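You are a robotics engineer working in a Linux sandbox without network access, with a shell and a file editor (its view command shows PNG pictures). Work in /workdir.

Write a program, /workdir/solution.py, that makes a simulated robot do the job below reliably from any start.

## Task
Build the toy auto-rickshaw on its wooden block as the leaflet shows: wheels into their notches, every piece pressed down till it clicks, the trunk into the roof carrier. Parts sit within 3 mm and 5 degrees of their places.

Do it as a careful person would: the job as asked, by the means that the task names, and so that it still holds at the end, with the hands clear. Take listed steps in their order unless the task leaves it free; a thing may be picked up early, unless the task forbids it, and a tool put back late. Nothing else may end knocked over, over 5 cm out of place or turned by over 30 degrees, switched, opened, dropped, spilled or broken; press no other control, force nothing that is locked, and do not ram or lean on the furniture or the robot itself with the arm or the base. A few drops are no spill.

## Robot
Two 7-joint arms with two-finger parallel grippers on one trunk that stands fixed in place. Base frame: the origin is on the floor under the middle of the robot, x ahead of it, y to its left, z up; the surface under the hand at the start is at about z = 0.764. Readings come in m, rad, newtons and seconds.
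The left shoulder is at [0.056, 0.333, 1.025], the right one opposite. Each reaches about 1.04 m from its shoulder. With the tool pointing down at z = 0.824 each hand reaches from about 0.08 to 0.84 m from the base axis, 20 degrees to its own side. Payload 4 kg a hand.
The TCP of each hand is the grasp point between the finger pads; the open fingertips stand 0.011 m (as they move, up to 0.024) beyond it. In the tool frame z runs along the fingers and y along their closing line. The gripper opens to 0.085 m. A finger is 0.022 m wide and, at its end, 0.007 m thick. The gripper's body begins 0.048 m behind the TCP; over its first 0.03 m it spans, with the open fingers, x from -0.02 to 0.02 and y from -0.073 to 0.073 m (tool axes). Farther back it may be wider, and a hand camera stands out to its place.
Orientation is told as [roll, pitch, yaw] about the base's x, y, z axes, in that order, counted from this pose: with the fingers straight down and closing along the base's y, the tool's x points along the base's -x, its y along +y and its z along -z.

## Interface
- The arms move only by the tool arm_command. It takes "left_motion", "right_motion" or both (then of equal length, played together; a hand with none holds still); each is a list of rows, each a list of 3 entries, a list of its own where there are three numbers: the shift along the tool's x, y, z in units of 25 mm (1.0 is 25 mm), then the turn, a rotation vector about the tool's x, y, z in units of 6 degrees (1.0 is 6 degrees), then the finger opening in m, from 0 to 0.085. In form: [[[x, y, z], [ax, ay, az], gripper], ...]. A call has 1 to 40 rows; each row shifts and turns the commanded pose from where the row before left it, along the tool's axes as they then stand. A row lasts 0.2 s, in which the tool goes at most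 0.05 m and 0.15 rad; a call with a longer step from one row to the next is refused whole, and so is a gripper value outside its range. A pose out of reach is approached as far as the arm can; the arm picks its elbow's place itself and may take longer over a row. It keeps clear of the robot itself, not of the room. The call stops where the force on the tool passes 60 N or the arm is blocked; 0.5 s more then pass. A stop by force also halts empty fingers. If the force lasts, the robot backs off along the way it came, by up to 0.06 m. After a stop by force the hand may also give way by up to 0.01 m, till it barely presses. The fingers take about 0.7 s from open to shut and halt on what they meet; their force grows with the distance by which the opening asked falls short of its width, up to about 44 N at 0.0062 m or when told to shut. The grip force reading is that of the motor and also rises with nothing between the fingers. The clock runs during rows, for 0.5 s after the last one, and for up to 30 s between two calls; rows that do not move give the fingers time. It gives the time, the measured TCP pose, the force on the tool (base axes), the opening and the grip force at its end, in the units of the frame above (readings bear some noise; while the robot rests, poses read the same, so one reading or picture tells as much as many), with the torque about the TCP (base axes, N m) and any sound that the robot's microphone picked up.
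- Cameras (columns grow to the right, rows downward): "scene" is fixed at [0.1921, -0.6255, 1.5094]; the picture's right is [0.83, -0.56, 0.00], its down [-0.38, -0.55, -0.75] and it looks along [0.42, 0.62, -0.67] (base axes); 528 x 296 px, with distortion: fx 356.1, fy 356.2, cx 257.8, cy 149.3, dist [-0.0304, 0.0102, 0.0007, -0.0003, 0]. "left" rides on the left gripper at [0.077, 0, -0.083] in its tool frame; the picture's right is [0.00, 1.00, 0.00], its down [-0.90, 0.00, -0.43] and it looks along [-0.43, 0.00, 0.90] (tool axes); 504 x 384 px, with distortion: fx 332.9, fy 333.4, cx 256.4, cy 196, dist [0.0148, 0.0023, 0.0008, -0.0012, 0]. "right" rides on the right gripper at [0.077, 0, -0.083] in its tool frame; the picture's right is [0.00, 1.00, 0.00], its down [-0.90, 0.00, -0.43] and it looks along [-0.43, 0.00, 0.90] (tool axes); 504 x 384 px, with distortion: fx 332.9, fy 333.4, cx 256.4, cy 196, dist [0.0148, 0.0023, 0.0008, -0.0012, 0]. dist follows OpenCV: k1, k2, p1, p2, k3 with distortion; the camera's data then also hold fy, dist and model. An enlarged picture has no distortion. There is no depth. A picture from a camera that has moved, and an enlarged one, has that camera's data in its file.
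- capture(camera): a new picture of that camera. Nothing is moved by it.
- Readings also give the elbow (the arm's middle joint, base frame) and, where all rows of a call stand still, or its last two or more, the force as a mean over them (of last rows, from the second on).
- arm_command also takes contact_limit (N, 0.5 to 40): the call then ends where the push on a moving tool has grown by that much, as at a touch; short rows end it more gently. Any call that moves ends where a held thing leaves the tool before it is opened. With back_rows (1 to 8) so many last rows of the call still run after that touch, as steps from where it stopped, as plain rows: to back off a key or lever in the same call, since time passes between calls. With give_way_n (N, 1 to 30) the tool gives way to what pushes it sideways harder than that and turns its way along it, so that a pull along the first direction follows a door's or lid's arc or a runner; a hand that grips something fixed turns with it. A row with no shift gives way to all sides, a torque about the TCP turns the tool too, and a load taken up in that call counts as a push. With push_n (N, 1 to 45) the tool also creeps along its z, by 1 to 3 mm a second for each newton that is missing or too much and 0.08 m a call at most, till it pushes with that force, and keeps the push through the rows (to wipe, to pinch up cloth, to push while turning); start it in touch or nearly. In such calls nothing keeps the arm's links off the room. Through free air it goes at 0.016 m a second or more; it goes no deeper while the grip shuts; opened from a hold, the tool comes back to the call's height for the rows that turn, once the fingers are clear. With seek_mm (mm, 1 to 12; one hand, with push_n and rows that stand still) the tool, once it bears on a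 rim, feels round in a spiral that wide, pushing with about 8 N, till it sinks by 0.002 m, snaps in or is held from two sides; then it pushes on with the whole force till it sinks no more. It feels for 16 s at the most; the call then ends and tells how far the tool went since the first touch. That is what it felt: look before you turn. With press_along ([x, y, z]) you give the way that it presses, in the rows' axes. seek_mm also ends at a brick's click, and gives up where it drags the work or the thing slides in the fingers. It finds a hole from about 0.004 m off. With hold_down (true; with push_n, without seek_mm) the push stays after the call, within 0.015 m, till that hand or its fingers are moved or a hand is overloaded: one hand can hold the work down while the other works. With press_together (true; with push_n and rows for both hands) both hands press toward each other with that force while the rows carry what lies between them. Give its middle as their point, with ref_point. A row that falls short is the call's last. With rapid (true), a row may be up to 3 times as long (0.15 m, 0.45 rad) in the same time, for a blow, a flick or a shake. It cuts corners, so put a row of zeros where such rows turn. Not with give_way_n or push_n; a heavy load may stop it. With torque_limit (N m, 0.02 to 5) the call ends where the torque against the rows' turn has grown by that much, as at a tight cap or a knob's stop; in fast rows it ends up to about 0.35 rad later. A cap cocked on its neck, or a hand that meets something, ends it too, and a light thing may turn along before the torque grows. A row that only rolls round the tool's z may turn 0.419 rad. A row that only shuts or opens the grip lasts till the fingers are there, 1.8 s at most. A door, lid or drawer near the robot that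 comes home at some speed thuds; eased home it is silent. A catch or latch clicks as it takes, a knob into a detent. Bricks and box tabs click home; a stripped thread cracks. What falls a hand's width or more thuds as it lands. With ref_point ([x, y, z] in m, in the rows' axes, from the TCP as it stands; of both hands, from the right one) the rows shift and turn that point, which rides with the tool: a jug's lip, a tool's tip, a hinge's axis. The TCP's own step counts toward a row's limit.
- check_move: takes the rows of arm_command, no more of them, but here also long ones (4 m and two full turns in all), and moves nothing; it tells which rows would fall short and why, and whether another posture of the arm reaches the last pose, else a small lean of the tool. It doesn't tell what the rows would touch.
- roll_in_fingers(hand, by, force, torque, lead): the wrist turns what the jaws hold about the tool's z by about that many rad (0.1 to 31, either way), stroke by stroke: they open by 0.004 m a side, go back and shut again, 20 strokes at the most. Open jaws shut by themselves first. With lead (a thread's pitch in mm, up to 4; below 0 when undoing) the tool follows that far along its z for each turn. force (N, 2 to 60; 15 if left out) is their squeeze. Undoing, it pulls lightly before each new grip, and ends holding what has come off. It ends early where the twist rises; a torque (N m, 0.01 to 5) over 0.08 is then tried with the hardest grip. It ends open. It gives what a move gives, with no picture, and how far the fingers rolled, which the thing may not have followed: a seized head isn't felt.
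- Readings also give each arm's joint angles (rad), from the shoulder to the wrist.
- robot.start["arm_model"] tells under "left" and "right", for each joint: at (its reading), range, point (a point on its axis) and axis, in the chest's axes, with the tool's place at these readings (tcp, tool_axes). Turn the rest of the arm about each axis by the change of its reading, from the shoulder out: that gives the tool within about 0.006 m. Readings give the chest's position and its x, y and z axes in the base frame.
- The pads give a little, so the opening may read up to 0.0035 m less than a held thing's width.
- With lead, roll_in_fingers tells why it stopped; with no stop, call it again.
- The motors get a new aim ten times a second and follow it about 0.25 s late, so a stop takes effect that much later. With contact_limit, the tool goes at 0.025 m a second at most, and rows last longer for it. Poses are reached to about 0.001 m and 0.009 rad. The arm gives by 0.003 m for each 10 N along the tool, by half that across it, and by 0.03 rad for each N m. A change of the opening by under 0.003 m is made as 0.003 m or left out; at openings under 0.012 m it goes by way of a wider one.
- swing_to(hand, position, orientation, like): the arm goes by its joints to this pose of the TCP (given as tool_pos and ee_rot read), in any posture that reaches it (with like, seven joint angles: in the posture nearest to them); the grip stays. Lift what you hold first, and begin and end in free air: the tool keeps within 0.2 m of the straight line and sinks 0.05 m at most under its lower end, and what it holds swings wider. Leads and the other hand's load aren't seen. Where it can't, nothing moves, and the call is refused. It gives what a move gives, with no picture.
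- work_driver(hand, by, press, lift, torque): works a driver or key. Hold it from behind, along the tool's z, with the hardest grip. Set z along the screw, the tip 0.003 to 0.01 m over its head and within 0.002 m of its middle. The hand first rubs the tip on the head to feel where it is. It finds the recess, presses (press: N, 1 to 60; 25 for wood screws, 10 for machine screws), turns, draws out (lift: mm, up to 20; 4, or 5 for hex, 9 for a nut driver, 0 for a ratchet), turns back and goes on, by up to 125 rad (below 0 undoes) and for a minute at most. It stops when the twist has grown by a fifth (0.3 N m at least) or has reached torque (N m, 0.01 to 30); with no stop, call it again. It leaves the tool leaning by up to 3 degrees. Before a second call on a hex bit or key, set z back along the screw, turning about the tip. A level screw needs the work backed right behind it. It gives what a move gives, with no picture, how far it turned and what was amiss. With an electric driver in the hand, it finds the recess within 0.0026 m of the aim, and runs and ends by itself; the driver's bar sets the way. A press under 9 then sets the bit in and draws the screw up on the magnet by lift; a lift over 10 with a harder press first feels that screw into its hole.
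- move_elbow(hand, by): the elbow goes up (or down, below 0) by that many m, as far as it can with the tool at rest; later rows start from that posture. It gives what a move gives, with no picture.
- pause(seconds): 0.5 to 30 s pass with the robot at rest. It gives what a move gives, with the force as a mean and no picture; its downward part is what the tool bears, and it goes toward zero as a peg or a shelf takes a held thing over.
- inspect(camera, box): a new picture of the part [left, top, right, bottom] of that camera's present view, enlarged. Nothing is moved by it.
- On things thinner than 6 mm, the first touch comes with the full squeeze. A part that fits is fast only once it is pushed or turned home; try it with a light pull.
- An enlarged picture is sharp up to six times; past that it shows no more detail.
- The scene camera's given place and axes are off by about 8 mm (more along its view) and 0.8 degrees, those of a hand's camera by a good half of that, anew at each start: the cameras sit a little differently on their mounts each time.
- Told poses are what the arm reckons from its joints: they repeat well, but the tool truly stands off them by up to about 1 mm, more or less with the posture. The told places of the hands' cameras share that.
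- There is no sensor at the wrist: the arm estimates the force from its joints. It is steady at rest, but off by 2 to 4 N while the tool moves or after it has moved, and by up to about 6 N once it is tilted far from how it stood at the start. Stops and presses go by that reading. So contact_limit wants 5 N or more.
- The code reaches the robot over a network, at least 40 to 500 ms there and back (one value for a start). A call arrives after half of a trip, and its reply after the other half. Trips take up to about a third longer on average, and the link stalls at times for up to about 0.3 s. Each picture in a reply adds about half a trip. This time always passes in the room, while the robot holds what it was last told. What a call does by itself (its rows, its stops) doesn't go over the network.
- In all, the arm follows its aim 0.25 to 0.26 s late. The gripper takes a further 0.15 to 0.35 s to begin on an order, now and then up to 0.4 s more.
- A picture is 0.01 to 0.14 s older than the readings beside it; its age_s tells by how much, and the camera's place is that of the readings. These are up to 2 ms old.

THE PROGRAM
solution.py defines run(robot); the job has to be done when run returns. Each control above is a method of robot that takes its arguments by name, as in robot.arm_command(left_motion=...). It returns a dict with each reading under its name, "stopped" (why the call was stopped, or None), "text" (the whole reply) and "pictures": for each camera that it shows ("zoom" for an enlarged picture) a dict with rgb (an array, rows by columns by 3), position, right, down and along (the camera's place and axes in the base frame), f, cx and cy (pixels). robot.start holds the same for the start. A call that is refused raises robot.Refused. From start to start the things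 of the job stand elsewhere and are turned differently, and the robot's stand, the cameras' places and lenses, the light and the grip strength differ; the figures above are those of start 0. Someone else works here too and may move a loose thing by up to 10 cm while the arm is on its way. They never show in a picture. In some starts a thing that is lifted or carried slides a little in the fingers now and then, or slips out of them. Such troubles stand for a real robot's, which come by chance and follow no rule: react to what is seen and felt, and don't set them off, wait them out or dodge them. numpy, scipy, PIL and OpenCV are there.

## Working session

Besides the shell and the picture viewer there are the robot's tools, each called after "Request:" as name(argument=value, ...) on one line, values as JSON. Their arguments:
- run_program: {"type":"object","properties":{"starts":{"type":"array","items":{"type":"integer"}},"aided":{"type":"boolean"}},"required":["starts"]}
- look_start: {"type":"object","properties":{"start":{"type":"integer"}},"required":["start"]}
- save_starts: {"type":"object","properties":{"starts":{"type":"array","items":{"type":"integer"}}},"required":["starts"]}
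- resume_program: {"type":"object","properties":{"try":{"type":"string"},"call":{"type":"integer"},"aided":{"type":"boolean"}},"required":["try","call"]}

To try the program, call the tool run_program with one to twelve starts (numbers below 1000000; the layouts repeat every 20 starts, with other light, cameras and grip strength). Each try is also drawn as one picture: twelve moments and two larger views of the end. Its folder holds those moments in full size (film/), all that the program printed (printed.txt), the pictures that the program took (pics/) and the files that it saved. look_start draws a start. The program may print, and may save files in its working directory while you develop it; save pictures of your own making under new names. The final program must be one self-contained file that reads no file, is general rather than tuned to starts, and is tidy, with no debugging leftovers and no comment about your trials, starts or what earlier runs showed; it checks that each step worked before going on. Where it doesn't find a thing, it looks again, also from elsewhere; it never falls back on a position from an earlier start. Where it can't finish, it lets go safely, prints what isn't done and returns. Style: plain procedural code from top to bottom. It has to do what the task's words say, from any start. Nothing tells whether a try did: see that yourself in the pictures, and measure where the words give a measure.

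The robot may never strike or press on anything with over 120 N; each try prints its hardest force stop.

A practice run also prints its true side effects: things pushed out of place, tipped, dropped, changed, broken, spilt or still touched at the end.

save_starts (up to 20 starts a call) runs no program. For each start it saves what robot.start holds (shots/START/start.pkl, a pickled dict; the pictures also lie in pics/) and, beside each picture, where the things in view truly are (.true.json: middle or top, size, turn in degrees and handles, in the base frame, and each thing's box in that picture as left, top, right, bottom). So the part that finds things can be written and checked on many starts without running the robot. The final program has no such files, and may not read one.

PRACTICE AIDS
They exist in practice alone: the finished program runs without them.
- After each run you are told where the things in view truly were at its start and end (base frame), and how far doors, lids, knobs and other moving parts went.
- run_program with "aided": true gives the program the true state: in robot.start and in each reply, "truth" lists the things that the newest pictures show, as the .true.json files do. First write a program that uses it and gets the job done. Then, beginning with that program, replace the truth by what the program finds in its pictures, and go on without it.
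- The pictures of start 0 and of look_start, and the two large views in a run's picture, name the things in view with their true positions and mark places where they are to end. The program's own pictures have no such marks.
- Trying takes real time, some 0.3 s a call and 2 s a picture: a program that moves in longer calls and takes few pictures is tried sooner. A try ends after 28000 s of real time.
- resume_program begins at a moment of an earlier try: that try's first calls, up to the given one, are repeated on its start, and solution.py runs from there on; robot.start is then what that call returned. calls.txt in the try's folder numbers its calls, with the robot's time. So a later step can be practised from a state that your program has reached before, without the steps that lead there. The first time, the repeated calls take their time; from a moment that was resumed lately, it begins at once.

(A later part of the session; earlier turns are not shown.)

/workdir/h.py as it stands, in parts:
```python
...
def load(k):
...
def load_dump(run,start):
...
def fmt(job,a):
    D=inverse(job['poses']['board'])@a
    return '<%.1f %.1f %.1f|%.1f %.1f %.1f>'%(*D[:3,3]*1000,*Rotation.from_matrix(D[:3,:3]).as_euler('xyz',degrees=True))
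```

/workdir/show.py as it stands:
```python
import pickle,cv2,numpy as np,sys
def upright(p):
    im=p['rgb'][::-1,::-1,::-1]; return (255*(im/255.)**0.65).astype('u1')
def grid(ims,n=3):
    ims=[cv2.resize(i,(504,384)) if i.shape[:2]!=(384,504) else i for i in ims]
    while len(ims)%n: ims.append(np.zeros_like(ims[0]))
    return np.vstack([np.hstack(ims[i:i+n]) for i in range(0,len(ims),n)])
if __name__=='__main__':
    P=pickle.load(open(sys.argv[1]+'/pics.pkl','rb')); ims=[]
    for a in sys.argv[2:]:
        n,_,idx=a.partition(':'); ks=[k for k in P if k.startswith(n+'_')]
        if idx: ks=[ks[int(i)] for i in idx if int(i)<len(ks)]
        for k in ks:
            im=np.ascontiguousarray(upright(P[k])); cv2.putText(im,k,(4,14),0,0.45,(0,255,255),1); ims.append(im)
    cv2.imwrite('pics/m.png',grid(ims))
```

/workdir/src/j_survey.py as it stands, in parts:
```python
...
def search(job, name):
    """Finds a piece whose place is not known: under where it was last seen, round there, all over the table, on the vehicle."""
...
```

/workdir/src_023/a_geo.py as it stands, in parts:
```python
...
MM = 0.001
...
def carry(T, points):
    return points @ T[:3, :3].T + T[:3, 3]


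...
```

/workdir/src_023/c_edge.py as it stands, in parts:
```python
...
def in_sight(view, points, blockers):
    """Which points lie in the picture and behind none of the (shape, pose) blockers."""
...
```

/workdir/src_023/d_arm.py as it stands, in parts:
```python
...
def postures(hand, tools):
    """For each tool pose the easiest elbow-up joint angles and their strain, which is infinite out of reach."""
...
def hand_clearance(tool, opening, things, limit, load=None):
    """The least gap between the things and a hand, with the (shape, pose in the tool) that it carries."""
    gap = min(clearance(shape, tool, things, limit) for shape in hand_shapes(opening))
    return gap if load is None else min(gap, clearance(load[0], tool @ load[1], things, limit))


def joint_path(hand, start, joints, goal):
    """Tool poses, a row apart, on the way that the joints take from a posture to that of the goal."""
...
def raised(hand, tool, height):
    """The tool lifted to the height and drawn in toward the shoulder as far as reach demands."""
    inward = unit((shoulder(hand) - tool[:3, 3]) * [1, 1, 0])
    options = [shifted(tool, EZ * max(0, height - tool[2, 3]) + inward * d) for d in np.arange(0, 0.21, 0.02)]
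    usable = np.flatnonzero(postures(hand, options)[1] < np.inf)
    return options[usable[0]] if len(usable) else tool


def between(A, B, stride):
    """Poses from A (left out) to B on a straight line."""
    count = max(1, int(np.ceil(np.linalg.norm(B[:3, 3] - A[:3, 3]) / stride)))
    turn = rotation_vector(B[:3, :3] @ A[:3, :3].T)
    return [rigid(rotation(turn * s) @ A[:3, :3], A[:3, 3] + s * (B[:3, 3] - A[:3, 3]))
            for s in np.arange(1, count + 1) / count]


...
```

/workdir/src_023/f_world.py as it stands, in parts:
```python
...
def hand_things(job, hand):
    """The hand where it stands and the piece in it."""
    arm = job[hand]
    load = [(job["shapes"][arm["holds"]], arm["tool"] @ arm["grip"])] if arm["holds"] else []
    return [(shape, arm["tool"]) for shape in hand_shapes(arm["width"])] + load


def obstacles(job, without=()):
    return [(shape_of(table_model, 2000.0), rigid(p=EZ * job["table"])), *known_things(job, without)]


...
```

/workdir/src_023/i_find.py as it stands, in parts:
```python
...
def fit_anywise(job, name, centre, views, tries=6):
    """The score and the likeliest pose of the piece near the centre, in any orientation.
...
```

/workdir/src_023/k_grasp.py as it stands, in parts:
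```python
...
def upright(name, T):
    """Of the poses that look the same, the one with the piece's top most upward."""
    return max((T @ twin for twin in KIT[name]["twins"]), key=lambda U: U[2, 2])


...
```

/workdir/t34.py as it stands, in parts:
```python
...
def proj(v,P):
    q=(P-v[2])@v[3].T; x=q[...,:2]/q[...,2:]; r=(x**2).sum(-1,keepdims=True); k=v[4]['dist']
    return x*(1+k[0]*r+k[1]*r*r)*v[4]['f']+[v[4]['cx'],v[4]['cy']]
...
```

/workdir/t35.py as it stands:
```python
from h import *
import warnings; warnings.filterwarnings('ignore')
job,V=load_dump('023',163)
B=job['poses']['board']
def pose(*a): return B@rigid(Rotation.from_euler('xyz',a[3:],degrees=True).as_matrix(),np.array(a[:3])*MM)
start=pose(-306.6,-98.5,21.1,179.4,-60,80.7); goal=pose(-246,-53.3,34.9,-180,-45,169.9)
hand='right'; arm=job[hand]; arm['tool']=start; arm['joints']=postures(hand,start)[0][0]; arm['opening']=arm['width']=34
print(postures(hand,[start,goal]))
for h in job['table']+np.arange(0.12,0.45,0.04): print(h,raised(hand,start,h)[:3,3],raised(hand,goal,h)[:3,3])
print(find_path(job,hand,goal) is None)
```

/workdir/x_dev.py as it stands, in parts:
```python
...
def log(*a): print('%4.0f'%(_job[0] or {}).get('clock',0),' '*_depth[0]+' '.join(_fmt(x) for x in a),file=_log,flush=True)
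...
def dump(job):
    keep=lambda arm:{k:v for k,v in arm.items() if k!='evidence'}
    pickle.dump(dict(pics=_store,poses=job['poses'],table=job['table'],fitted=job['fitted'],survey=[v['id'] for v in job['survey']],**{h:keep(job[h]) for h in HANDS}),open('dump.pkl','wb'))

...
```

```bash
cd /workdir && export OMP_NUM_THREADS=1 && python - <<'E'
from t34 import *
D={v[0]:v for v in V}; ims=[]
for i,box in ((156,(0,130,240,296)),(116,(0,130,240,296)),(205,(0,130,240,296)),(196,(130,0,370,166))):
    v=D[i]; im=cv2.resize(v[1],None,None,3,3,cv2.INTER_CUBIC)
    for x in np.arange(0,0.51,0.1):
        P=np.c_[np.full(30,x),np.linspace(0.5,1.0,30),np.full(30,0.14)]
        cv2.polylines(im,[np.round(proj(v,P)*3).astype(np.int32)],False,(0,255,255) if x else (0,0,255),1)
    for y in np.arange(0.5,1.01,0.1):
        P=np.c_[np.linspace(0,0.5,30),np.full(30,y),np.full(30,0.14)]
        cv2.polylines(im,[np.round(proj(v,P)*3).astype(np.int32)],False,(0,255,0),1)
    ims.append(im[box[1]*3:box[3]*3,box[0]*3:box[2]*3])
cv2.imwrite('pics/t.png',np.vstack([np.hstack(ims[:2]),np.hstack(ims[2:])]))
E
cat >> t35.py <<'E'
things=obstacles(job)+hand_things(job,'left'); names=['table']+list(job['poses'])+['lf','lw']
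for h in np.r_[0,job['table']+np.arange(0.12,0.45,0.04)]:
    top,over=raised(hand,start,h),raised(hand,goal,h)
    joints = arm["joints"] + np.subtract(*postures(hand, [top, start])[0])
    sweep=joint_path(hand,top,joints,over)
    def worst(Ts):
        r=min((hand_clearance(T,34,[t],0.03),n) for T in Ts for n,t in zip(names,things)); return '%s %.1f'%(r[1],r[0]*1000)
    print('%.2f'%h,len(sweep),worst([start]),worst([goal]),worst(sweep),'|',worst(between(start,top,0.015)),worst(between(over,goal,0.015)))
E
python t35.py | tail -10
```

```text
0.00 26 headlamp 23.2 passenger seat 20.1 table -50.0 | headlamp 23.2 passenger seat 20.1
0.88 24 headlamp 23.2 passenger seat 20.1 table -28.2 | headlamp 27.5 passenger seat 20.1
0.92 22 headlamp 23.2 passenger seat 20.1 table 11.8 | headlamp 27.5 passenger seat 20.1
0.96 21 headlamp 23.2 passenger seat 20.1 board 30.0 | headlamp 27.5 passenger seat 20.1
1.00 20 headlamp 23.2 passenger seat 20.1 lf 19.7 | lf 9.5 passenger seat 20.1
1.04 19 headlamp 23.2 passenger seat 20.1 lf 7.1 | lf 2.3 passenger seat 20.1
1.08 18 headlamp 23.2 passenger seat 20.1 lf 12.6 | lf 2.7 passenger seat 20.1
1.12 17 headlamp 23.2 passenger seat 20.1 lf 21.7 | lf 2.1 passenger seat 20.1
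1.16 16 headlamp 23.2 passenger seat 20.1 board 30.0 | lf 1.6 passenger seat 20.1
1.20 16 headlamp 23.2 passenger seat 20.1 board 30.0 | lf 2.3 passenger seat 20.1
```

View /workdir/pics/t.png

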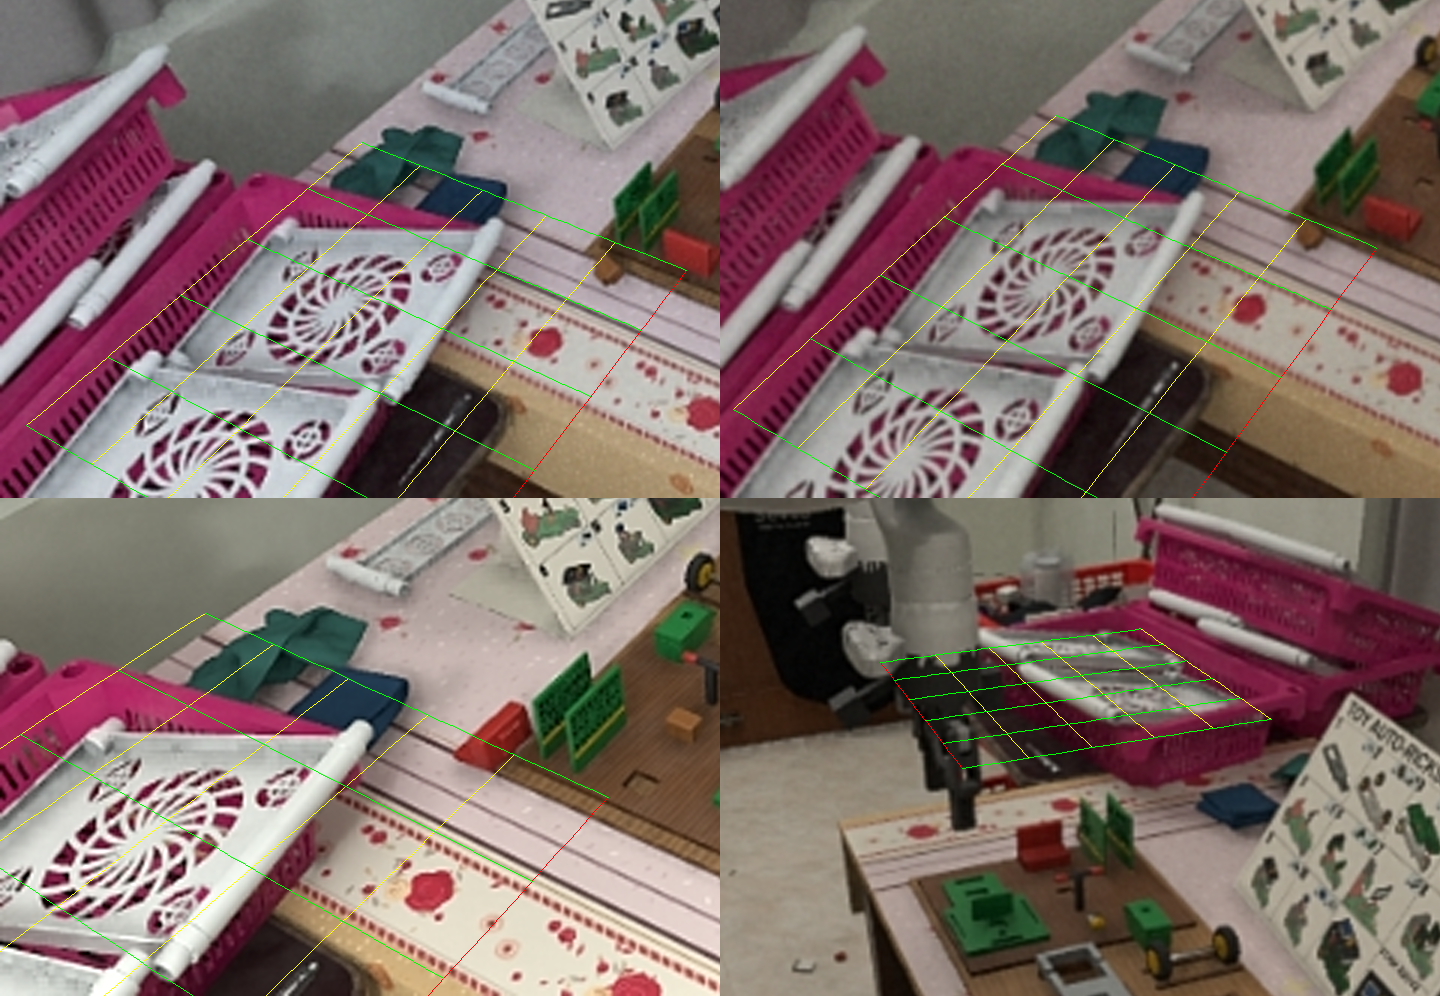

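```bash
cd /workdir && cat src/k_grasp.py; grep -n "def clearance" -A22 src/a_geo.py
```

```text
# ---------------------------------------------------------------- choosing hand, grasp and way

STEEPEST, STOP_COST, SHOVE = 62, 4.0, 0.03


@functools.cache
def grasps_of(name):
    """Ways to hold the piece: the tool's poses in the piece's axes, the widths held (mm) and how poor each hold is."""
    found = []
    for axis, *ranges in KIT[name]["pinches"]:
        low, high = np.array([span(extent) for extent in ranges]).T
        width, y = (high - low)[axis], np.eye(3)[axis]
        steps = [[(a + b) / 2] if k == axis else np.linspace(a, b, int(min(b - a, 60)) + 2)
                 for k, (a, b) in enumerate(zip(low, high))]
        face = np.array(list(itertools.product(*steps)))
        for z in about(y, np.arange(0, 360, 15)) @ np.roll(y, 1):
            x = np.cross(y, z)
            across, along = face @ x, face @ z
            half = np.ptp(across) / 2
            count = min(6, int(half / 5) + 1)
            for side, depth in itertools.product(across.mean() + np.arange(-count, count + 1) * max(5, half / 6), (3.5, 5, 8, 12, 17, 24)):
                under = np.abs(across - side) < PAD_WIDTH / 2 - 1.5
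                if not under.any():
                    continue
                tip = along[under].min() + depth
                under &= along < tip
                spread = np.sqrt(across[under].var() + along[under].var() + 1)
                contact = face[under].mean(0)
                cost = (3 / spread + min(np.hypot(*contact[:2]), 40) / 30 + abs(contact @ x - side) / 8 + max(0, 8 - depth) ** 2 / 18
                        + max(0, tip - contact @ z - 12) / 6)
                place = (side * x + face[0, axis] * y + (tip - fingertip(width)) * z) * MM
                found += [(rigid(np.c_[s * x, s * y, z], place), width, cost) for s in (1, -1)]
    return tuple(map(np.array, zip(*found)))


@functools.cache
def rests_of(name):
    """Poses in which the piece stands firmly on flat ground at the origin, each with the radius of its foot."""
    shape = shape_of(KIT[name]["model"])
    if KIT[name]["twins"] is ROLLING:
        return [(rigid(p=-EZ * shape["bounds"][0, 2]), shape["reach"])]
    cloud = np.random.default_rng(0).uniform(*shape["bounds"], (8000, 3))
    centre = cloud[depth_outside(shape, cloud).min(1) < 0].mean(0)
    rests = []
    for *down, distance in np.unique(np.round(ConvexHull(shape["hull"]).equations, 5), axis=0):
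        R = rotation(turn_between(np.array(down), -EZ))
        rest = rigid(R, np.r_[-(R @ centre)[:2], -distance])
        points = carry(rest, shape["hull"])
        foot = points[points[:, 2] < 0.2 * MM, :2]
        margin = -ConvexHull(foot, qhull_options="QJ").equations[:, 2].max() if len(foot) > 3 else 0
        known = any((rest @ twin)[2, :3] @ other[2, :3] > 0.99 for other, _ in rests for twin in KIT[name]["twins"])
        if margin > 0.12 * carry(rest, centre)[2] and not known:
            rests.append((rest, np.linalg.norm(foot, axis=1).max()))
    return rests


def lean_cost(tools):
    tilt = np.degrees(np.arccos(np.clip(-tools[..., 2, 2], -1, 1)))
    return np.where(tilt < STEEPEST, 0.8 * (tilt / 45) ** 2, np.inf)


def hand_corners(tools, widths):
    """The outermost corners of the hand at each of the tool poses."""
    tips = [np.c_[np.full(len(widths), x), s * (widths / 2 + 12), fingertip(widths)] * MM
            for x in span(PAD_WIDTH) for s in (-1, 1)]
    wrist = shape_of(wrist_model, 8.0)["hull"]
    corners = np.concatenate([np.stack(tips, 1), np.broadcast_to(wrist, (len(widths), *wrist.shape))], 1)
    return corners @ tools[..., :3, :3].swapaxes(-1, -2) + tools[..., None, :3, 3]


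def reach_cost(job, hand, tools, widths, rise=0.02):
    """The cost of working at and above each tool pose: for lean, strain, hanging low off the board and crossing over."""
    cost = lean_cost(tools)
    use = np.flatnonzero(cost < np.inf)
    if len(use):
        tools, bounds = tools[use], job["shapes"]["board"]["bounds"]
        corners = hand_corners(tools, widths[use])
        height = corners[..., 2] - job["table"]
        local = carry(inverse(job["poses"]["board"]), corners)[..., :2]
        beyond = np.linalg.norm(local - np.clip(local, *bounds[:, :2]), axis=2)
        cost[use] += np.where(height.min(1) > MM, 30 * np.maximum(0, np.minimum(beyond - 0.08, 0.25) - height).max(1), np.inf)
        cost[use] += np.where(np.linalg.norm(corners - lookout(job, OTHER[hand]), axis=2).min(1) > 0.22,
                              4 * np.maximum(0, -SIDE[hand] * tools[:, 1, 3] - 0.1), np.inf)
        higher = tools + np.outer(np.r_[0, 0, rise, 0], [0, 0, 0, 1])
        cost[use] += np.max([postures(hand, poses)[1] for poses in (tools, higher, tools @ offset(0, 0, -45))], 0)
    return cost


def cheapest(bounds, extra):
    """The option with the least cost and that cost; extra(k) is what option k costs above its bound."""
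    best, least, patience = None, np.inf, 0.1
    for k in np.argsort(bounds):
        if bounds[k] + patience >= least:
            break
        cost = bounds[k] + extra(k)
        patience += 0.015 * (cost < np.inf)
        if cost < least:
            best, least = k, cost
    return best, least


def finger_room(piece_at, tool, width, things):
    """The cost of a grasp for its tightness, and the opening with which the fingers best come and go."""
    gap = hand_clearance(tool, width, things, 4 * MM)
    if gap < MM or hand_clearance(tool, width + 2, [piece_at], MM) < 0.3 * MM:
        return np.inf, None
    options = []
    for opening in np.clip(width + np.array([12, 8, 5]), 13, WIDEST):
        least = gap
        for back in (0, 10, 22, 45):
            if least > MM:
                least = min(least, hand_clearance(tool @ offset(0, 0, -back), opening, [*things, piece_at], 4 * MM))
        options.append((least, opening))
        if least > 0.9 * gap:
            break
    gap, opening = max(options)
    for up in (0.012, 0.03):
        gap = min(gap, hand_clearance(shifted(tool, EZ * up), width, things, 4 * MM))
    return (3 * MM / gap - 0.75 if gap > MM else np.inf), opening


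def free_spots(job, name, foot):
    """Flat places on the board, clear of its pockets, with the most room round them."""
    board = job["poses"]["board"]
    spots = carry(board, np.array([(x, y, 0) for x in range(-400, 401, 15) for y in range(-105, 200, 15)]) * MM)
    spots[:, 2] = ground_height(job, spots)
    disc = np.vstack([about(EZ, np.arange(0, 360, 15)) @ EX * (foot + 0.008) * share for share in (0.3, 0.55, 0.8, 1)])
    flat = (ground_height(job, (spots[:, None] + disc).reshape(-1, 3)).reshape(len(spots), -1) == spots[:, 2:]).all(1)
    spots = spots[flat]
    pegs = np.vstack([carry(board @ KIT[other]["pocket"], job["shapes"][other]["probes"]) for other in KIT])
    holes = cKDTree(pegs[pegs[:, 2] < board[2, 3] + (TRAY_TOP - 1) * MM, :2])
    others = cKDTree(np.vstack([carry(T, shape["skin"]["p"][::20])[:, :2] for shape, T in known_things(job, [name, "board"])]))
    room = others.query(spots[:, :2])[0] * ((holes.query(spots[:, :2])[0] > foot + 0.005) | (foot > 0.035))
    chosen = []
    for k in np.argsort(-room):
        if room[k] > foot + 0.01 and all(np.linalg.norm(spots[k] - spot) > 0.04 for spot in chosen):
            chosen.append(spots[k])
    return chosen[:24]


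def upright(name, T):
    """Of the poses that look the same, the one with the piece's top most upward."""
    return max((T @ twin for twin in KIT[name]["twins"]), key=lambda U: U[2, 2])


def giver_of(job):
    """The hand that holds a piece out for the other to take, or None."""
    return next((hand for hand in HANDS if job[hand]["holds"]), None)


def leanings(job, name, T):
    """The piece's pose, then that pose tipped more and more as a hand at the edge of reach has to lean outward."""
    middle = carry(T, job["shapes"][name]["middle"])
    axis = unit(np.cross(middle - shoulder(nearer_hands(middle)[0]), EZ))
    return [nudged(T, np.r_[0, 0, 0, axis * lean], middle) for lean in np.radians([0, 4, 8, 14])]


def plan_move(job, name):
    """The best next move of the piece, or None.

    A move names hand, grasp, width, the openings to come and to go with, the piece's pose at its end and what that end is:
    its "place", a "stop" on the board or a "handover"."""
    T = job["poses"][name] = upright(name, job["poses"][name])
    for start in [T] if giver_of(job) else leanings(job, name, T):
        if plan := plan_from(job, name, start) or (None if giver_of(job) else plan_handover(job, name, start)):
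            return dict(plan, lean=inverse(T) @ start)
    return None


def shortlist(grasps, costs, tightness):
    """The cheapest grasps that have room, no two of them much alike, and their costs."""
    chosen = {}
    for g in np.argsort(costs)[:np.isfinite(costs).sum()]:
        new = all(distance_between(grasps[g], grasps[h]) > 0.006 or angle_between(grasps[g], grasps[h]) > 20 for h in chosen)
        if len(chosen) < 30 and new and (cost := costs[g] + tightness(g)) < np.inf:
            chosen[g] = cost
    return chosen


def plan_handover(job, name, start):
    """A move that holds the piece out over the board so that the other hand can take it as its place demands."""
    shape, things = job["shapes"][name], obstacles(job, [name])
    grasps, widths, poorness = grasps_of(name)
    home = job["poses"]["frame"] @ KIT[name]["place"]
    spots = carry(job["poses"]["board"], np.array([(-230, 0, 130), (230, 0, 130), (0, -40, 260)]) * MM)

    def choices(hand, T):
        return shortlist(grasps, poorness + reach_cost(job, hand, T @ grasps, widths),
                         lambda g: finger_room((shape, T), T @ grasps[g], widths[g], things)[0])

    @functools.cache
    def meeting(hand, first, last):
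        opened = [(part, grasps[first]) for opening in (widths[first], WIDEST) for part in hand_shapes(min(opening, widths[first] + 10))]
        if min(hand_clearance(grasps[last] @ offset(0, 0, -back), min(WIDEST, widths[last] + 8), opened, 0.005) for back in (0, 25)) < 0.005:
            return np.inf, None
        turns = about(EZ, np.arange(0, 360, 20)) @ rotation(turn_between(unit(grasps[first, :3, 2] + grasps[last, :3, 2]), -EZ))
        poses = np.array([rigid(R, spot - R @ shape["middle"]) for spot in spots for R in turns])
        pairs = (hand, first), (OTHER[hand], last)
        cost = sum(reach_cost(job, side, poses @ grasps[g], np.full(len(poses), widths[g])) for side, g in pairs)
        apart = sum(-SIDE[side] * (poses @ grasps[g])[:, 1, 2] for side, g in pairs)
        cost += np.where(apart > 0.4, 2 - apart + 3 * poses[:, 2, 3], np.inf)
        k, least = cheapest(cost, lambda k: 0 if all(hand_clearance(poses[k] @ grasps[g], WIDEST, things, 0.03) >= 0.03
                                                     for _, g in pairs) else np.inf)
        return least, poses[k] if k is not None else None

    options = {}
    for hand in HANDS:
        firsts = choices(hand, start)
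        lasts = choices(OTHER[hand], home) if firsts else {}
        options.update({(hand, first, last): firsts[first] + lasts[last] for first in firsts for last in lasts})
    k, _ = cheapest(np.array(list(options.values())), lambda k: meeting(*list(options)[k])[0])
    if k is None:
        return None
    hand, g, _ = option = list(options)[k]
    return dict(hand=hand, grasp=grasps[g], width=widths[g], end=meeting(*option)[1], kind="handover",
                come=finger_room((shape, start), start @ grasps[g], widths[g], things)[1])


def plan_from(job, name, start):
    """The best move of the piece to its place or, where no grasp serves both ends, to a stop on the board."""
    shape, things, giver = job["shapes"][name], obstacles(job, [name]), giver_of(job)
    grasps, widths, poorness = grasps_of(name)
    twins = np.array(KIT[name]["twins"])
    homes = job["poses"]["frame"] @ KIT[name]["place"] @ twins
    rests = rests_of(name)
    giving = [(part, job[giver]["tool"]) for more in (0, 10)
              for part in hand_shapes(min(WIDEST, job[giver]["width"] + more))] if giver else []

    def room(T, g):
        return finger_room((shape, T), T @ grasps[g], widths[g], things)

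    def move_of(hand, g, end, kind):
        return dict(hand=HANDS[hand], grasp=grasps[g], width=widths[g], end=end, kind=kind,
                    come=room_at_start(g)[1], go=room(end, g)[1])

    room_at_start = functools.cache(lambda g: finger_room((shape, start), start @ grasps[g], widths[g], things + giving))
    room_at_home = functools.cache(lambda t, g: room(homes[t], g)[0])
    picking = np.array([poorness + reach_cost(job, hand, start @ grasps, widths) + (np.inf if hand == giver else 0)
                        for hand in HANDS])
    placing = np.array([[reach_cost(job, hand, T @ grasps, widths, 0.07) + lean_cost(T @ grasps) / 2 for T in homes]
                        for hand in HANDS])

    def best_finish(before, extra):
        def cost(k):
            _, t, g = np.unravel_index(k, placing.shape)
            first = extra(g)
            return first + room_at_home(t, g) if first < np.inf else first
        k, least = cheapest((before + placing).ravel(), cost)
        return least, k is not None and np.unravel_index(k, placing.shape)

    direct, choice = best_finish(picking[:, None], lambda g: room_at_start(g)[0])
    if direct < picking.min() + STOP_COST + 2 or not rests:
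        return move_of(choice[0], choice[2], homes[choice[1]], "place") if choice else None

    resting = np.array([[np.where(hand_corners(rest @ twin @ grasps, widths)[..., 2].min(1) > 2 * MM,
                                  lean_cost(rest @ twin @ grasps), np.inf) for twin in twins] for rest, _ in rests])
    regrasping = resting[:, 0] + poorness
    finishes = [best_finish(cost, lambda g: 0) for cost in regrasping]
    onward = [(least, choice and choice[2]) for least, choice in finishes]
    later = (resting.min(1) + np.array([least for least, _ in finishes])[:, None]).min(0) + STOP_COST + regrasping
    onward = [min(now, (row.min(), row.argmin())) for now, row in zip(onward, later)]
    bounds = picking[:, None, None] + resting + np.array([least for least, _ in onward])[:, None, None] + STOP_COST

    @functools.cache
    def stops(r):
        poses = [rigid(R, spot) @ rests[r][0] for spot in free_spots(job, name, rests[r][1])
                 for R in about(EZ, np.arange(0, 360, 20))]
        poses = np.reshape([T for T in poses if clearance(shape, T, known_things(job, [name, "board"]), 0.01) >= 0.01], (-1, 4, 4))
        g = onward[r][1]
        hands = [HANDS[finishes[r][1][0]]] if onward[r][0] == finishes[r][0] else HANDS
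        return poses, np.min([reach_cost(job, hand, poses @ grasps[g], np.full(len(poses), widths[g])) for hand in hands], 0)

    @functools.cache
    def best_stop(hand, r, t, g):
        poses, after = stops(r)
        ends = poses @ twins[t]
        cost = reach_cost(job, HANDS[hand], ends @ grasps[g], np.full(len(ends), widths[g])) + after
        cost += np.linalg.norm(ends[:, :3, 3] - start[:3, 3], axis=1)
        cost[np.argsort(cost)[40:]] = np.inf
        k, least = cheapest(cost, lambda k: room(ends[k], g)[0] + room(poses[k], onward[r][1])[0])
        return (least - resting[r, t, g] - resting[r, 0, onward[r][1]], ends[k]) if k is not None else (np.inf, None)

    def cost_by_stop(k):
        option = np.unravel_index(k, bounds.shape)
        first = room_at_start(option[3])[0]
        return first + best_stop(*option)[0] if first < np.inf else first

    k, least = cheapest(np.where(bounds < direct, bounds, np.inf).ravel(), cost_by_stop)
    if least < direct:
        option = np.unravel_index(k, bounds.shape)
        return move_of(option[0], option[3], best_stop(*option)[1], "stop")
    return move_of(choice[0], choice[2], homes[choice[1]], "place") if choice else None


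def pick_cost(job, name, T):
    """The cost of the easiest grasp of the piece at this pose."""
    grasps, widths, poorness = grasps_of(name)
    piece_at, things = (job["shapes"][name], T), obstacles(job, [name])
    bounds = poorness + np.min([reach_cost(job, hand, T @ grasps, widths) for hand in HANDS], 0)
    return cheapest(bounds, lambda g: finger_room(piece_at, T @ grasps[g], widths[g], things)[0])[1]


def shove_stroke(job, name, contact, direction):
    """The hand and the first and last tool pose with which shut fingers push the piece at the contact, or None."""
    shape, T, things = job["shapes"][name], job["poses"][name], obstacles(job, [name])
    hand, bottom = nearer_hands(contact)[0], carry(T, shape["hull"])[:, 2].min()
    outward, heading = (np.degrees(np.arctan2(v[1], v[0])) for v in (contact - shoulder(hand), direction))
    for height, tilt, spin in itertools.product((3 * MM, 11 * MM, 19 * MM), (0, 15, 30), (90, 270, 0, 180)):
        R = rotation(turn_between(-EZ, slanted(outward, tilt))) @ about(EZ, heading + spin) @ POINTING_DOWN
        tool = rigid(R, contact - R[:, 2] * fingertip(0) * MM)
        tool[2, 3] += bottom + height - hand_corners(tool[None], np.zeros(1))[..., 2].min()
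        line = [shifted(tool, direction * k * 3 * MM) for k in range(-14, 15)]
        touch = next((k for k, U in enumerate(line) if hand_clearance(U, 0, [(shape, T)], MM) < 0), 0)
        stroke = line[touch - 3:touch + int(SHOVE / (3 * MM))]
        if 3 <= touch < 16 and np.isfinite(postures(hand, [*stroke, shifted(stroke[0], EZ * 0.04)])[1]).all() and all(
                hand_clearance(U, 0, things, 2 * MM) >= 2 * MM for U in stroke):
            return hand, stroke[0], stroke[-1]
    return None


def plan_shove(job, name):
    """For a piece that no hand can take: the push after which it should be easiest to take, or None.

    The piece is expected to slide and turn as flat things do, and to go farther where a corner of it is held back."""
    shape, T, others = job["shapes"][name], job["poses"][name], known_things(job, [name, "board"])
    points, middle, flat = carry(T, shape["probes"]), carry(T, shape["middle"]), squared(shape, T)
    flat[2, 3] += points[:, 2].min() - carry(flat, shape["probes"])[:, 2].min()
    goal, gyration = carry(job["poses"]["board"], job["shapes"]["board"]["middle"]), shape["reach"] / 2
    options = []
    for direction, share in itertools.product(about(EZ, np.arange(0, 360, 30)) @ EX, (-0.6, 0, 0.6)):
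        side = np.cross(EZ, direction)
        lever = share * np.abs((points - middle) @ side).max()
        rear = ((points - middle) @ direction)[np.abs((points - middle) @ side - lever) < 0.01].min(initial=0)
        step = np.r_[direction * gyration ** 2, -EZ * lever] * SHOVE / (gyration ** 2 + lever ** 2)
        for farther in (0, 0.01, 0.02) if share else (0,):
            end = shifted(nudged(flat, step, middle), direction * farther)
            if hover_height(job, name, end) > -2 * MM and clearance(shape, end, others, MM) > 0:
                cost = min(pick_cost(job, name, U) + k for k, U in enumerate(leanings(job, name, end)))
                cost = min(cost, 15) + 20 * np.linalg.norm(carry(end, shape["middle"]) - goal)
                options.append((cost, middle + direction * rear + side * lever, direction))
                break
    strokes = (shove_stroke(job, name, contact, direction) for _, contact, direction in sorted(options, key=score_of))
    return next(filter(None, strokes), None)
240:def clearance(shape, T, others, limit):
241-    """The least gap between the shape and the other (shape, pose) things, looked at up to the limit only."""
242-    gap = limit
243-    middle = carry(T, shape["middle"])
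244-    for other, U in others:
245-        local = (middle - U[:3, 3]) @ U[:3, :3]
246-        if np.linalg.norm(local - np.clip(local, *other["bounds"])) > shape["reach"] + limit:
247-            continue
248-        between = inverse(U) @ T
249-        for body, points in ((other, carry(between, shape["probes"])),
250-                             (shape, carry(inverse(between), other["probes"]))):
251-            near = ((points > body["bounds"][0] - limit) & (points < body["bounds"][1] + limit)).all(1)
252-            if near.any():
253-                gap = min(gap, depth_outside(body, points[near]).min())
254-    return gap
```

```bash
cd /workdir && export OMP_NUM_THREADS=1 && cat t15.py && python t15.py 023 164 39 42 46 47 49 50 51 52 68
```

```text
from h import *
run,start=sys.argv[1:3]
job,V=load_dump(run,int(start))
ims=[]
for a in sys.argv[3:]:
    i,*nm=a.split(':'); v=V[int(i)]
    items=[]
    if 'h' in nm:
        items=[(job['shapes'][v['holds']],steady_tool(job[v['hand']],v['told'])@v['grip'])] if v['holds'] else [(job['shapes'][v['other'][2]],v['other'][0]@v['other'][3])]
    items+=[(job['shapes'][n],v['poses'][n]) for n in job['shapes'] if n in v['poses'] and any(x in n for x in nm if x!='h')]
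    im=draw(v,items); cv2.putText(im,str(i),(5,20),0,0.6,(0,0,255),2); ims.append(im)
n=3 if len(ims)>4 else 2
while len(ims)%n: ims.append(np.zeros_like(ims[0]))
ims=[cv2.resize(i,(504,383)) for i in ims]
cv2.imwrite('pics/t.png',np.vstack([np.hstack(ims[k:k+n]) for k in range(0,len(ims),n)]))
```

View /workdir/pics/t.png

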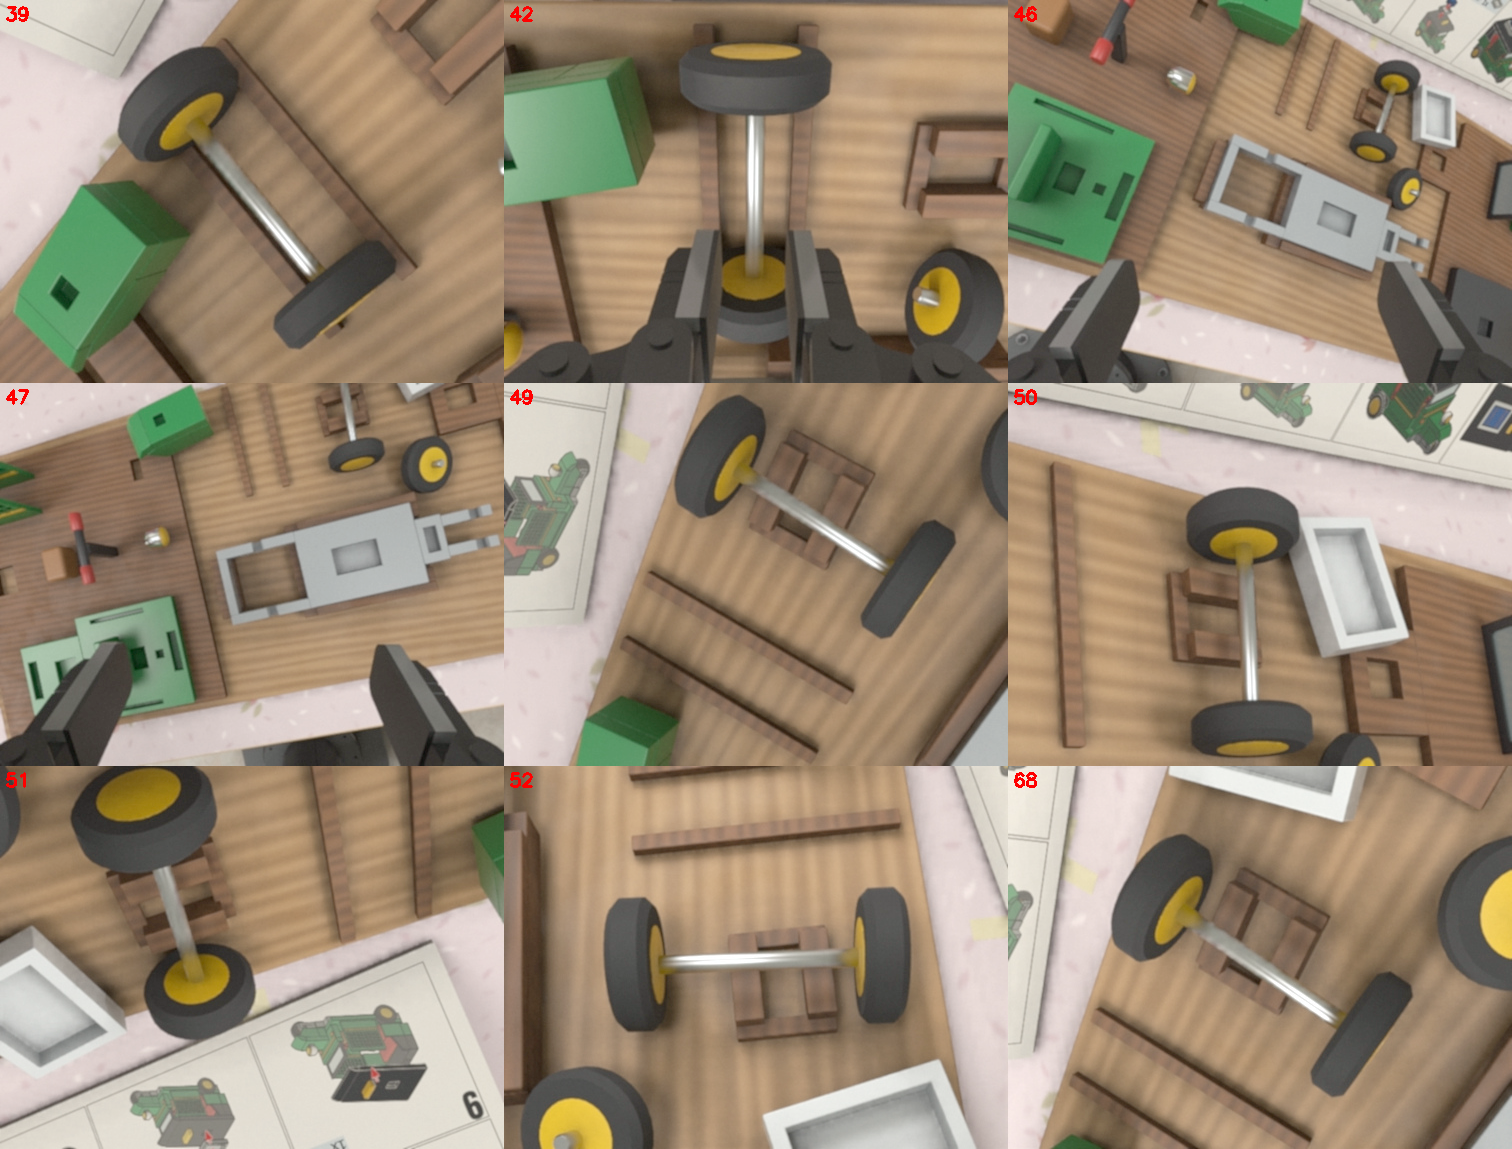

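```bash
cd /workdir && export OMP_NUM_THREADS=1 && python - <<'E'
import glob,re,numpy as np
for f in sorted(glob.glob('runs/02[023]_start*/log.txt')):
    plan=None; n=0; out=[]
    for l in open(f):
        m=re.match(r' *(\d+) +PLAN (.*?) <.*?> (\w) w(\d+) .*tilt (\S+) tip\((.*?)\)',l)
        if m: plan=m.groups(); n+=1; tt=None
        m=re.match(r' *(\d+) +track',l)
        if m: tt=int(m.group(1))
        t=int(l.split()[0]) if l.split() and l.split()[0].isdigit() else 0
        if 'left the tool' in l: out.append('DROP %s w%s tip(%s) +%ss'%(plan[1],plan[3],plan[5],t-tt if tt else '?'))
        m=re.search(r'check_grip .*? ([\d.]+) \((.*?)\|(.*?)\)',l)
        if m:
            d=np.array(m.group(2).split(),float); r=np.array(m.group(3).split(),float)
            if np.linalg.norm(d)>3 or np.linalg.norm(r)>4: out.append('slide %s %s %s'%(plan[1],d.tolist(),r.tolist()))
    if out: print(f[5:17],n,'\n     '.join(out))
E
cat > t36.py <<'E'
from h import *
import warnings; warnings.filterwarnings('ignore')
job,V=load_dump('023',164); D=pickle.load(open('runs/023_start164/dump.pkl','rb'))
B=job['poses']['board']; job['poses'].pop('front wheel',None)
for i in list(range(46,58))+list(range(68,74))+list(range(79,88)):
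    c=carry(B,np.array([25,140,-8])*MM); v=V[i]
    if not in_sight(v,c[None],[])[0]: continue
    t=time.time(); s,T=fit_anywise(job,'rear axle',c,[v],4)
    print(i,'%.0f'%D['pics'][i]['clock'],'%.2f'%s,fmt(job,upright('rear axle',T)),'%.1f'%(time.time()-t))
E
python t36.py
```

```text
020_start120 21 slide mudguard [5.0, -0.9, -3.2] [-0.0, -1.3, -0.2]
     slide headlamp [1.5, 0.0, 1.0] [0.0, -4.8, -0.0]
     slide right door [5.1, -0.2, 0.0] [-0.1, -0.4, -0.1]
020_start121 18 slide rear axle [0.4, -0.3, -0.6] [0.2, 7.6, 0.2]
     slide front wheel [-1.8, -0.0, -0.5] [-0.1, 12.1, 0.0]
     slide mudguard [-2.6, 0.1, -1.9] [0.2, 7.0, -0.1]
     slide driver seat [-2.4, 0.1, -2.8] [-0.0, -7.0, -0.1]
     slide driver seat [11.0, 0.0, -2.1] [0.1, -24.1, -0.0]
     slide rear shell [1.1, -0.1, -5.8] [0.3, -0.7, 0.3]
020_start122 17 slide handlebar [-0.1, -0.1, -5.5] [-0.6, 0.0, -0.0]
020_start123 22 slide right door [-14.6, 0.9, -29.4] [0.8, 0.2, -0.1]
     slide right door [12.7, 0.6, 3.3] [0.1, 0.1, 0.4]
     slide right door [13.9, -0.5, 3.8] [-0.5, -1.0, -0.1]
     slide right door [113.7, -0.8, -1.5] [-0.2, -41.9, 0.9]
     slide right door [0.7, 0.1, 3.2] [-0.1, -1.6, -0.9]
     slide right door [21.1, 0.1, -12.4] [0.3, -14.2, 0.0]
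     slide right door [6.8, 0.1, -5.6] [0.2, -4.2, 0.1]
     slide right door [0.2, 0.1, -34.5] [0.1, 3.8, 0.0]
     slide right door [3.6, -0.2, 1.0] [-0.2, -1.1, -0.0]
020_start124 17 slide driver seat [3.4, -0.0, -0.4] [0.0, -10.1, -0.0]
     slide driver seat [4.8, -0.0, -7.3] [0.0, -7.4, 0.0]
     slide driver seat [-2.2, 0.0, 6.6] [-0.0, 2.6, -0.1]
     slide driver seat [1.7, 0.0, -4.6] [0.0, -1.6, -0.0]
020_start125 21 slide cowl [2.3, 0.5, -0.1] [0.2, 0.0, 7.0]
020_start126 13 DROP rear axle w7 tip(0 -0 -11) +8s
     slide driver seat [3.2, 0.0, -1.6] [0.0, -11.4, -0.0]
     slide handlebar [-0.1, -0.2, -6.1] [-0.3, 0.0, 0.2]
     slide rear shell [0.4, 0.1, -6.2] [0.4, -0.5, 0.1]
020_start128 22 slide rear axle [0.3, 0.0, -3.6] [0.0, 7.6, 0.3]
     slide driver seat [-4.2, 0.0, -1.6] [0.1, 9.7, -0.0]
     slide driver seat [10.2, -0.1, 6.3] [-0.1, -2.8, 0.0]
     slide driver seat [-3.1, 0.1, 5.2] [0.1, 7.2, -0.0]
     DROP rear shell w20 tip(-0 6 68) +8s
     slide right door [2.3, 0.1, -11.7] [-0.2, -0.7, 0.3]
     DROP left door w5 tip(-0 0 57) +10s
022_start130 19 slide passenger seat [0.2, -1.2, -4.7] [-0.4, -0.4, 0.4]
     slide right door [-1.2, 0.0, -13.0] [-0.0, -0.3, -0.0]
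022_start131 24 slide rear shell [0.4, 0.4, -5.3] [0.5, -0.3, 0.2]
     slide cowl [-0.6, 5.9, -6.0] [0.4, -0.0, 0.7]
     slide cowl [-0.2, 1.4, -6.4] [-3.5, 0.2, 0.1]
     DROP cowl w17 tip(0 -47 24) +8s
     slide cowl [-0.1, 2.8, -3.6] [-0.2, -0.0, 0.3]
     slide cowl [0.3, -4.8, -17.8] [-2.9, -0.4, -0.1]
     DROP cowl w17 tip(0 -47 24) +20s
     slide cowl [0.0, 4.4, -8.2] [-4.1, -0.1, -0.2]
     slide cowl [-0.2, 1.7, -5.3] [-1.8, 0.2, 0.1]
022_start132 17 slide front wheel [-0.1, 0.2, -5.0] [0.5, -2.4, 0.1]
022_start135 26 DROP passenger seat w11 tip(-18 0 35) +10s
     slide passenger seat [0.7, 0.2, -2.6] [-0.1, -4.5, 0.1]
     slide canopy [-0.6, 0.1, -6.9] [-0.1, -0.4, 0.1]
     slide roof carrier [0.2, -0.0, -3.8] [0.1, -0.4, 0.1]
022_start136 24 slide cowl [0.0, 11.8, -11.4] [-4.0, 0.1, -0.0]
     slide cowl [1.1, 22.1, -13.1] [0.0, -1.1, -0.0]
     slide cowl [0.1, 7.7, -7.9] [-0.2, -0.6, -0.2]
     slide cowl [0.1, 12.2, -12.1] [-2.7, -0.4, 0.2]
     slide cowl [-0.1, 14.0, -12.1] [-3.1, -0.2, 0.1]
     slide cowl [0.1, 12.5, -11.6] [-3.7, -0.1, -0.1]
     slide cowl [0.2, 18.9, -13.6] [-0.0, -1.4, -0.1]
     slide cowl [0.2, 12.6, -12.0] [-1.8, -0.7, 0.1]
     slide cowl [0.2, 12.6, -12.3] [-2.1, -0.4, -0.0]
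     slide cowl [0.4, 14.8, -12.9] [0.2, -0.7, -0.0]
     slide cowl [-0.1, 11.5, -10.7] [-3.3, -0.2, 0.2]
     slide cowl [0.4, 13.0, -12.1] [0.3, -0.8, -0.1]
     slide cowl [0.8, 12.7, -11.4] [0.3, -0.4, -0.1]
022_start138 16 slide passenger seat [0.0, -0.4, -4.4] [-0.0, -0.2, 0.1]
     slide windscreen [-0.0, -0.4, -7.0] [0.2, 0.2, 0.0]
     slide canopy [-0.1, -0.8, -7.9] [-1.6, -1.2, -0.1]
     slide roof carrier [0.1, -3.3, -2.3] [-21.4, 0.2, 0.0]
022_start145 13 slide floor [0.3, -2.6, -5.9] [-1.2, 0.3, -0.2]
     slide floor [-0.1, -1.4, 5.9] [1.5, -0.1, -1.6]
     slide headlamp [0.4, -4.6, 0.7] [-19.8, 0.1, -0.1]
     slide handlebar [0.3, 1.1, -5.2] [-1.3, -0.2, -0.3]
     slide rear shell [1.5, -0.1, -3.8] [0.3, -1.1, -1.1]
     slide rear shell [0.3, -0.5, 6.1] [-0.7, -0.1, -0.7]
     slide rear shell [-0.3, -0.9, -4.2] [0.2, 0.1, 0.4]
022_start146 20 slide mudguard [-1.4, -0.1, -0.9] [-0.0, 4.7, 0.2]
     DROP handlebar w10 tip(0 0 30) +10s
     slide windscreen [0.0, 3.3, -0.2] [-0.2, 0.2, -0.0]
023_start147 17 slide driver seat [0.7, -0.0, -1.4] [-0.1, 7.3, -0.0]
023_start149 18 slide driver seat [-1.4, -0.9, -4.3] [0.1, 3.0, 0.0]
     slide passenger seat [-0.1, -0.1, -4.1] [0.1, -0.2, 0.2]
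     slide rear shell [0.5, -0.1, -6.4] [0.4, -0.4, 0.2]
     slide cowl [-0.2, -2.3, -2.7] [-3.0, -0.2, 0.2]
023_start153 17 slide front wheel [1.6, -0.1, 1.3] [-0.1, -7.3, -0.1]
023_start156 18 slide driver seat [4.4, -0.5, -3.6] [0.1, 3.1, -0.1]
     slide passenger seat [0.2, 3.6, -0.2] [-0.3, -0.4, 0.3]
     slide right door [1.1, 0.1, -3.2] [0.1, -0.6, 0.0]
     DROP trunk w38 tip(-0 0 16) +10s
023_start160 21 slide driver seat [-0.0, 0.0, -4.5] [0.0, -2.8, 0.0]
     slide handlebar [0.1, 0.1, -4.4] [-0.0, -0.1, 0.1]
     DROP cowl w56 tip(3 4 21) +15s
     slide windscreen [0.4, -3.2, -1.2] [0.1, -0.6, 0.2]
023_start161 18 slide floor [-0.7, -1.2, -5.6] [0.6, -0.4, -0.4]
     slide driver seat [2.5, -0.2, -1.7] [0.1, -4.2, 0.0]
     slide passenger seat [-0.4, -0.6, -4.4] [-0.0, 0.3, 0.2]
     DROP roof carrier w54 tip(-0 0 5) +14s
023_start162 17 slide passenger seat [-0.5, -0.6, -4.6] [0.3, 0.3, 0.2]
     slide cowl [-0.3, -1.5, -2.6] [-2.3, 0.2, 0.1]
     slide trunk [0.1, -0.0, -3.7] [0.5, -0.2, 0.1]
023_start163 22 slide mudguard [-0.2, -0.1, -3.3] [-0.1, -0.9, -0.5]
     slide driver seat [6.9, 0.1, -0.6] [0.0, 0.2, -0.0]
     slide driver seat [-1.4, 0.0, -0.4] [0.1, 9.6, 0.0]
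     slide driver seat [0.5, -0.1, -2.7] [-0.0, 6.8, -0.1]
023_start164 2 DROP rear axle w7 tip(0 -0 -7) +6s
     DROP rear axle w7 tip(0 -0 -7) +8s
46 281 0.42 <18.4 128.7 3.0|0.5 3.1 176.2> 0.9
47 283 0.38 <23.1 132.3 3.1|0.4 0.7 -4.0> 0.5
49 290 0.51 <26.7 134.9 -1.6|-1.7 3.6 -3.2> 0.6
50 294 0.34 <16.2 129.5 3.3|4.3 3.6 172.3> 0.5
51 300 0.56 <25.1 129.4 0.4|1.0 -3.3 176.1> 0.5
52 307 0.32 <30.9 135.9 4.9|-5.9 6.2 172.9> 0.6
53 310 0.20 <13.1 126.5 6.0|-5.9 -3.5 -8.7> 0.6
54 314 0.65 <25.5 136.4 -8.1|0.5 1.6 175.9> 0.6
55 320 0.52 <28.9 133.3 -1.4|0.6 -2.8 176.7> 0.5
68 376 0.52 <27.3 135.0 -2.8|-1.5 7.4 -3.3> 0.6
69 380 0.19 <14.7 130.6 4.9|1.9 6.9 174.6> 0.6
70 382 0.62 <25.7 136.1 -8.0|0.5 1.5 175.8> 0.6
79 448 0.44 <30.5 132.1 2.0|1.0 -0.0 176.5> 0.5
82 461 0.51 <29.3 133.0 -0.7|0.9 -6.4 176.8> 0.5
85 474 0.48 <30.9 131.1 2.6|0.9 -5.4 176.6> 0.5
```

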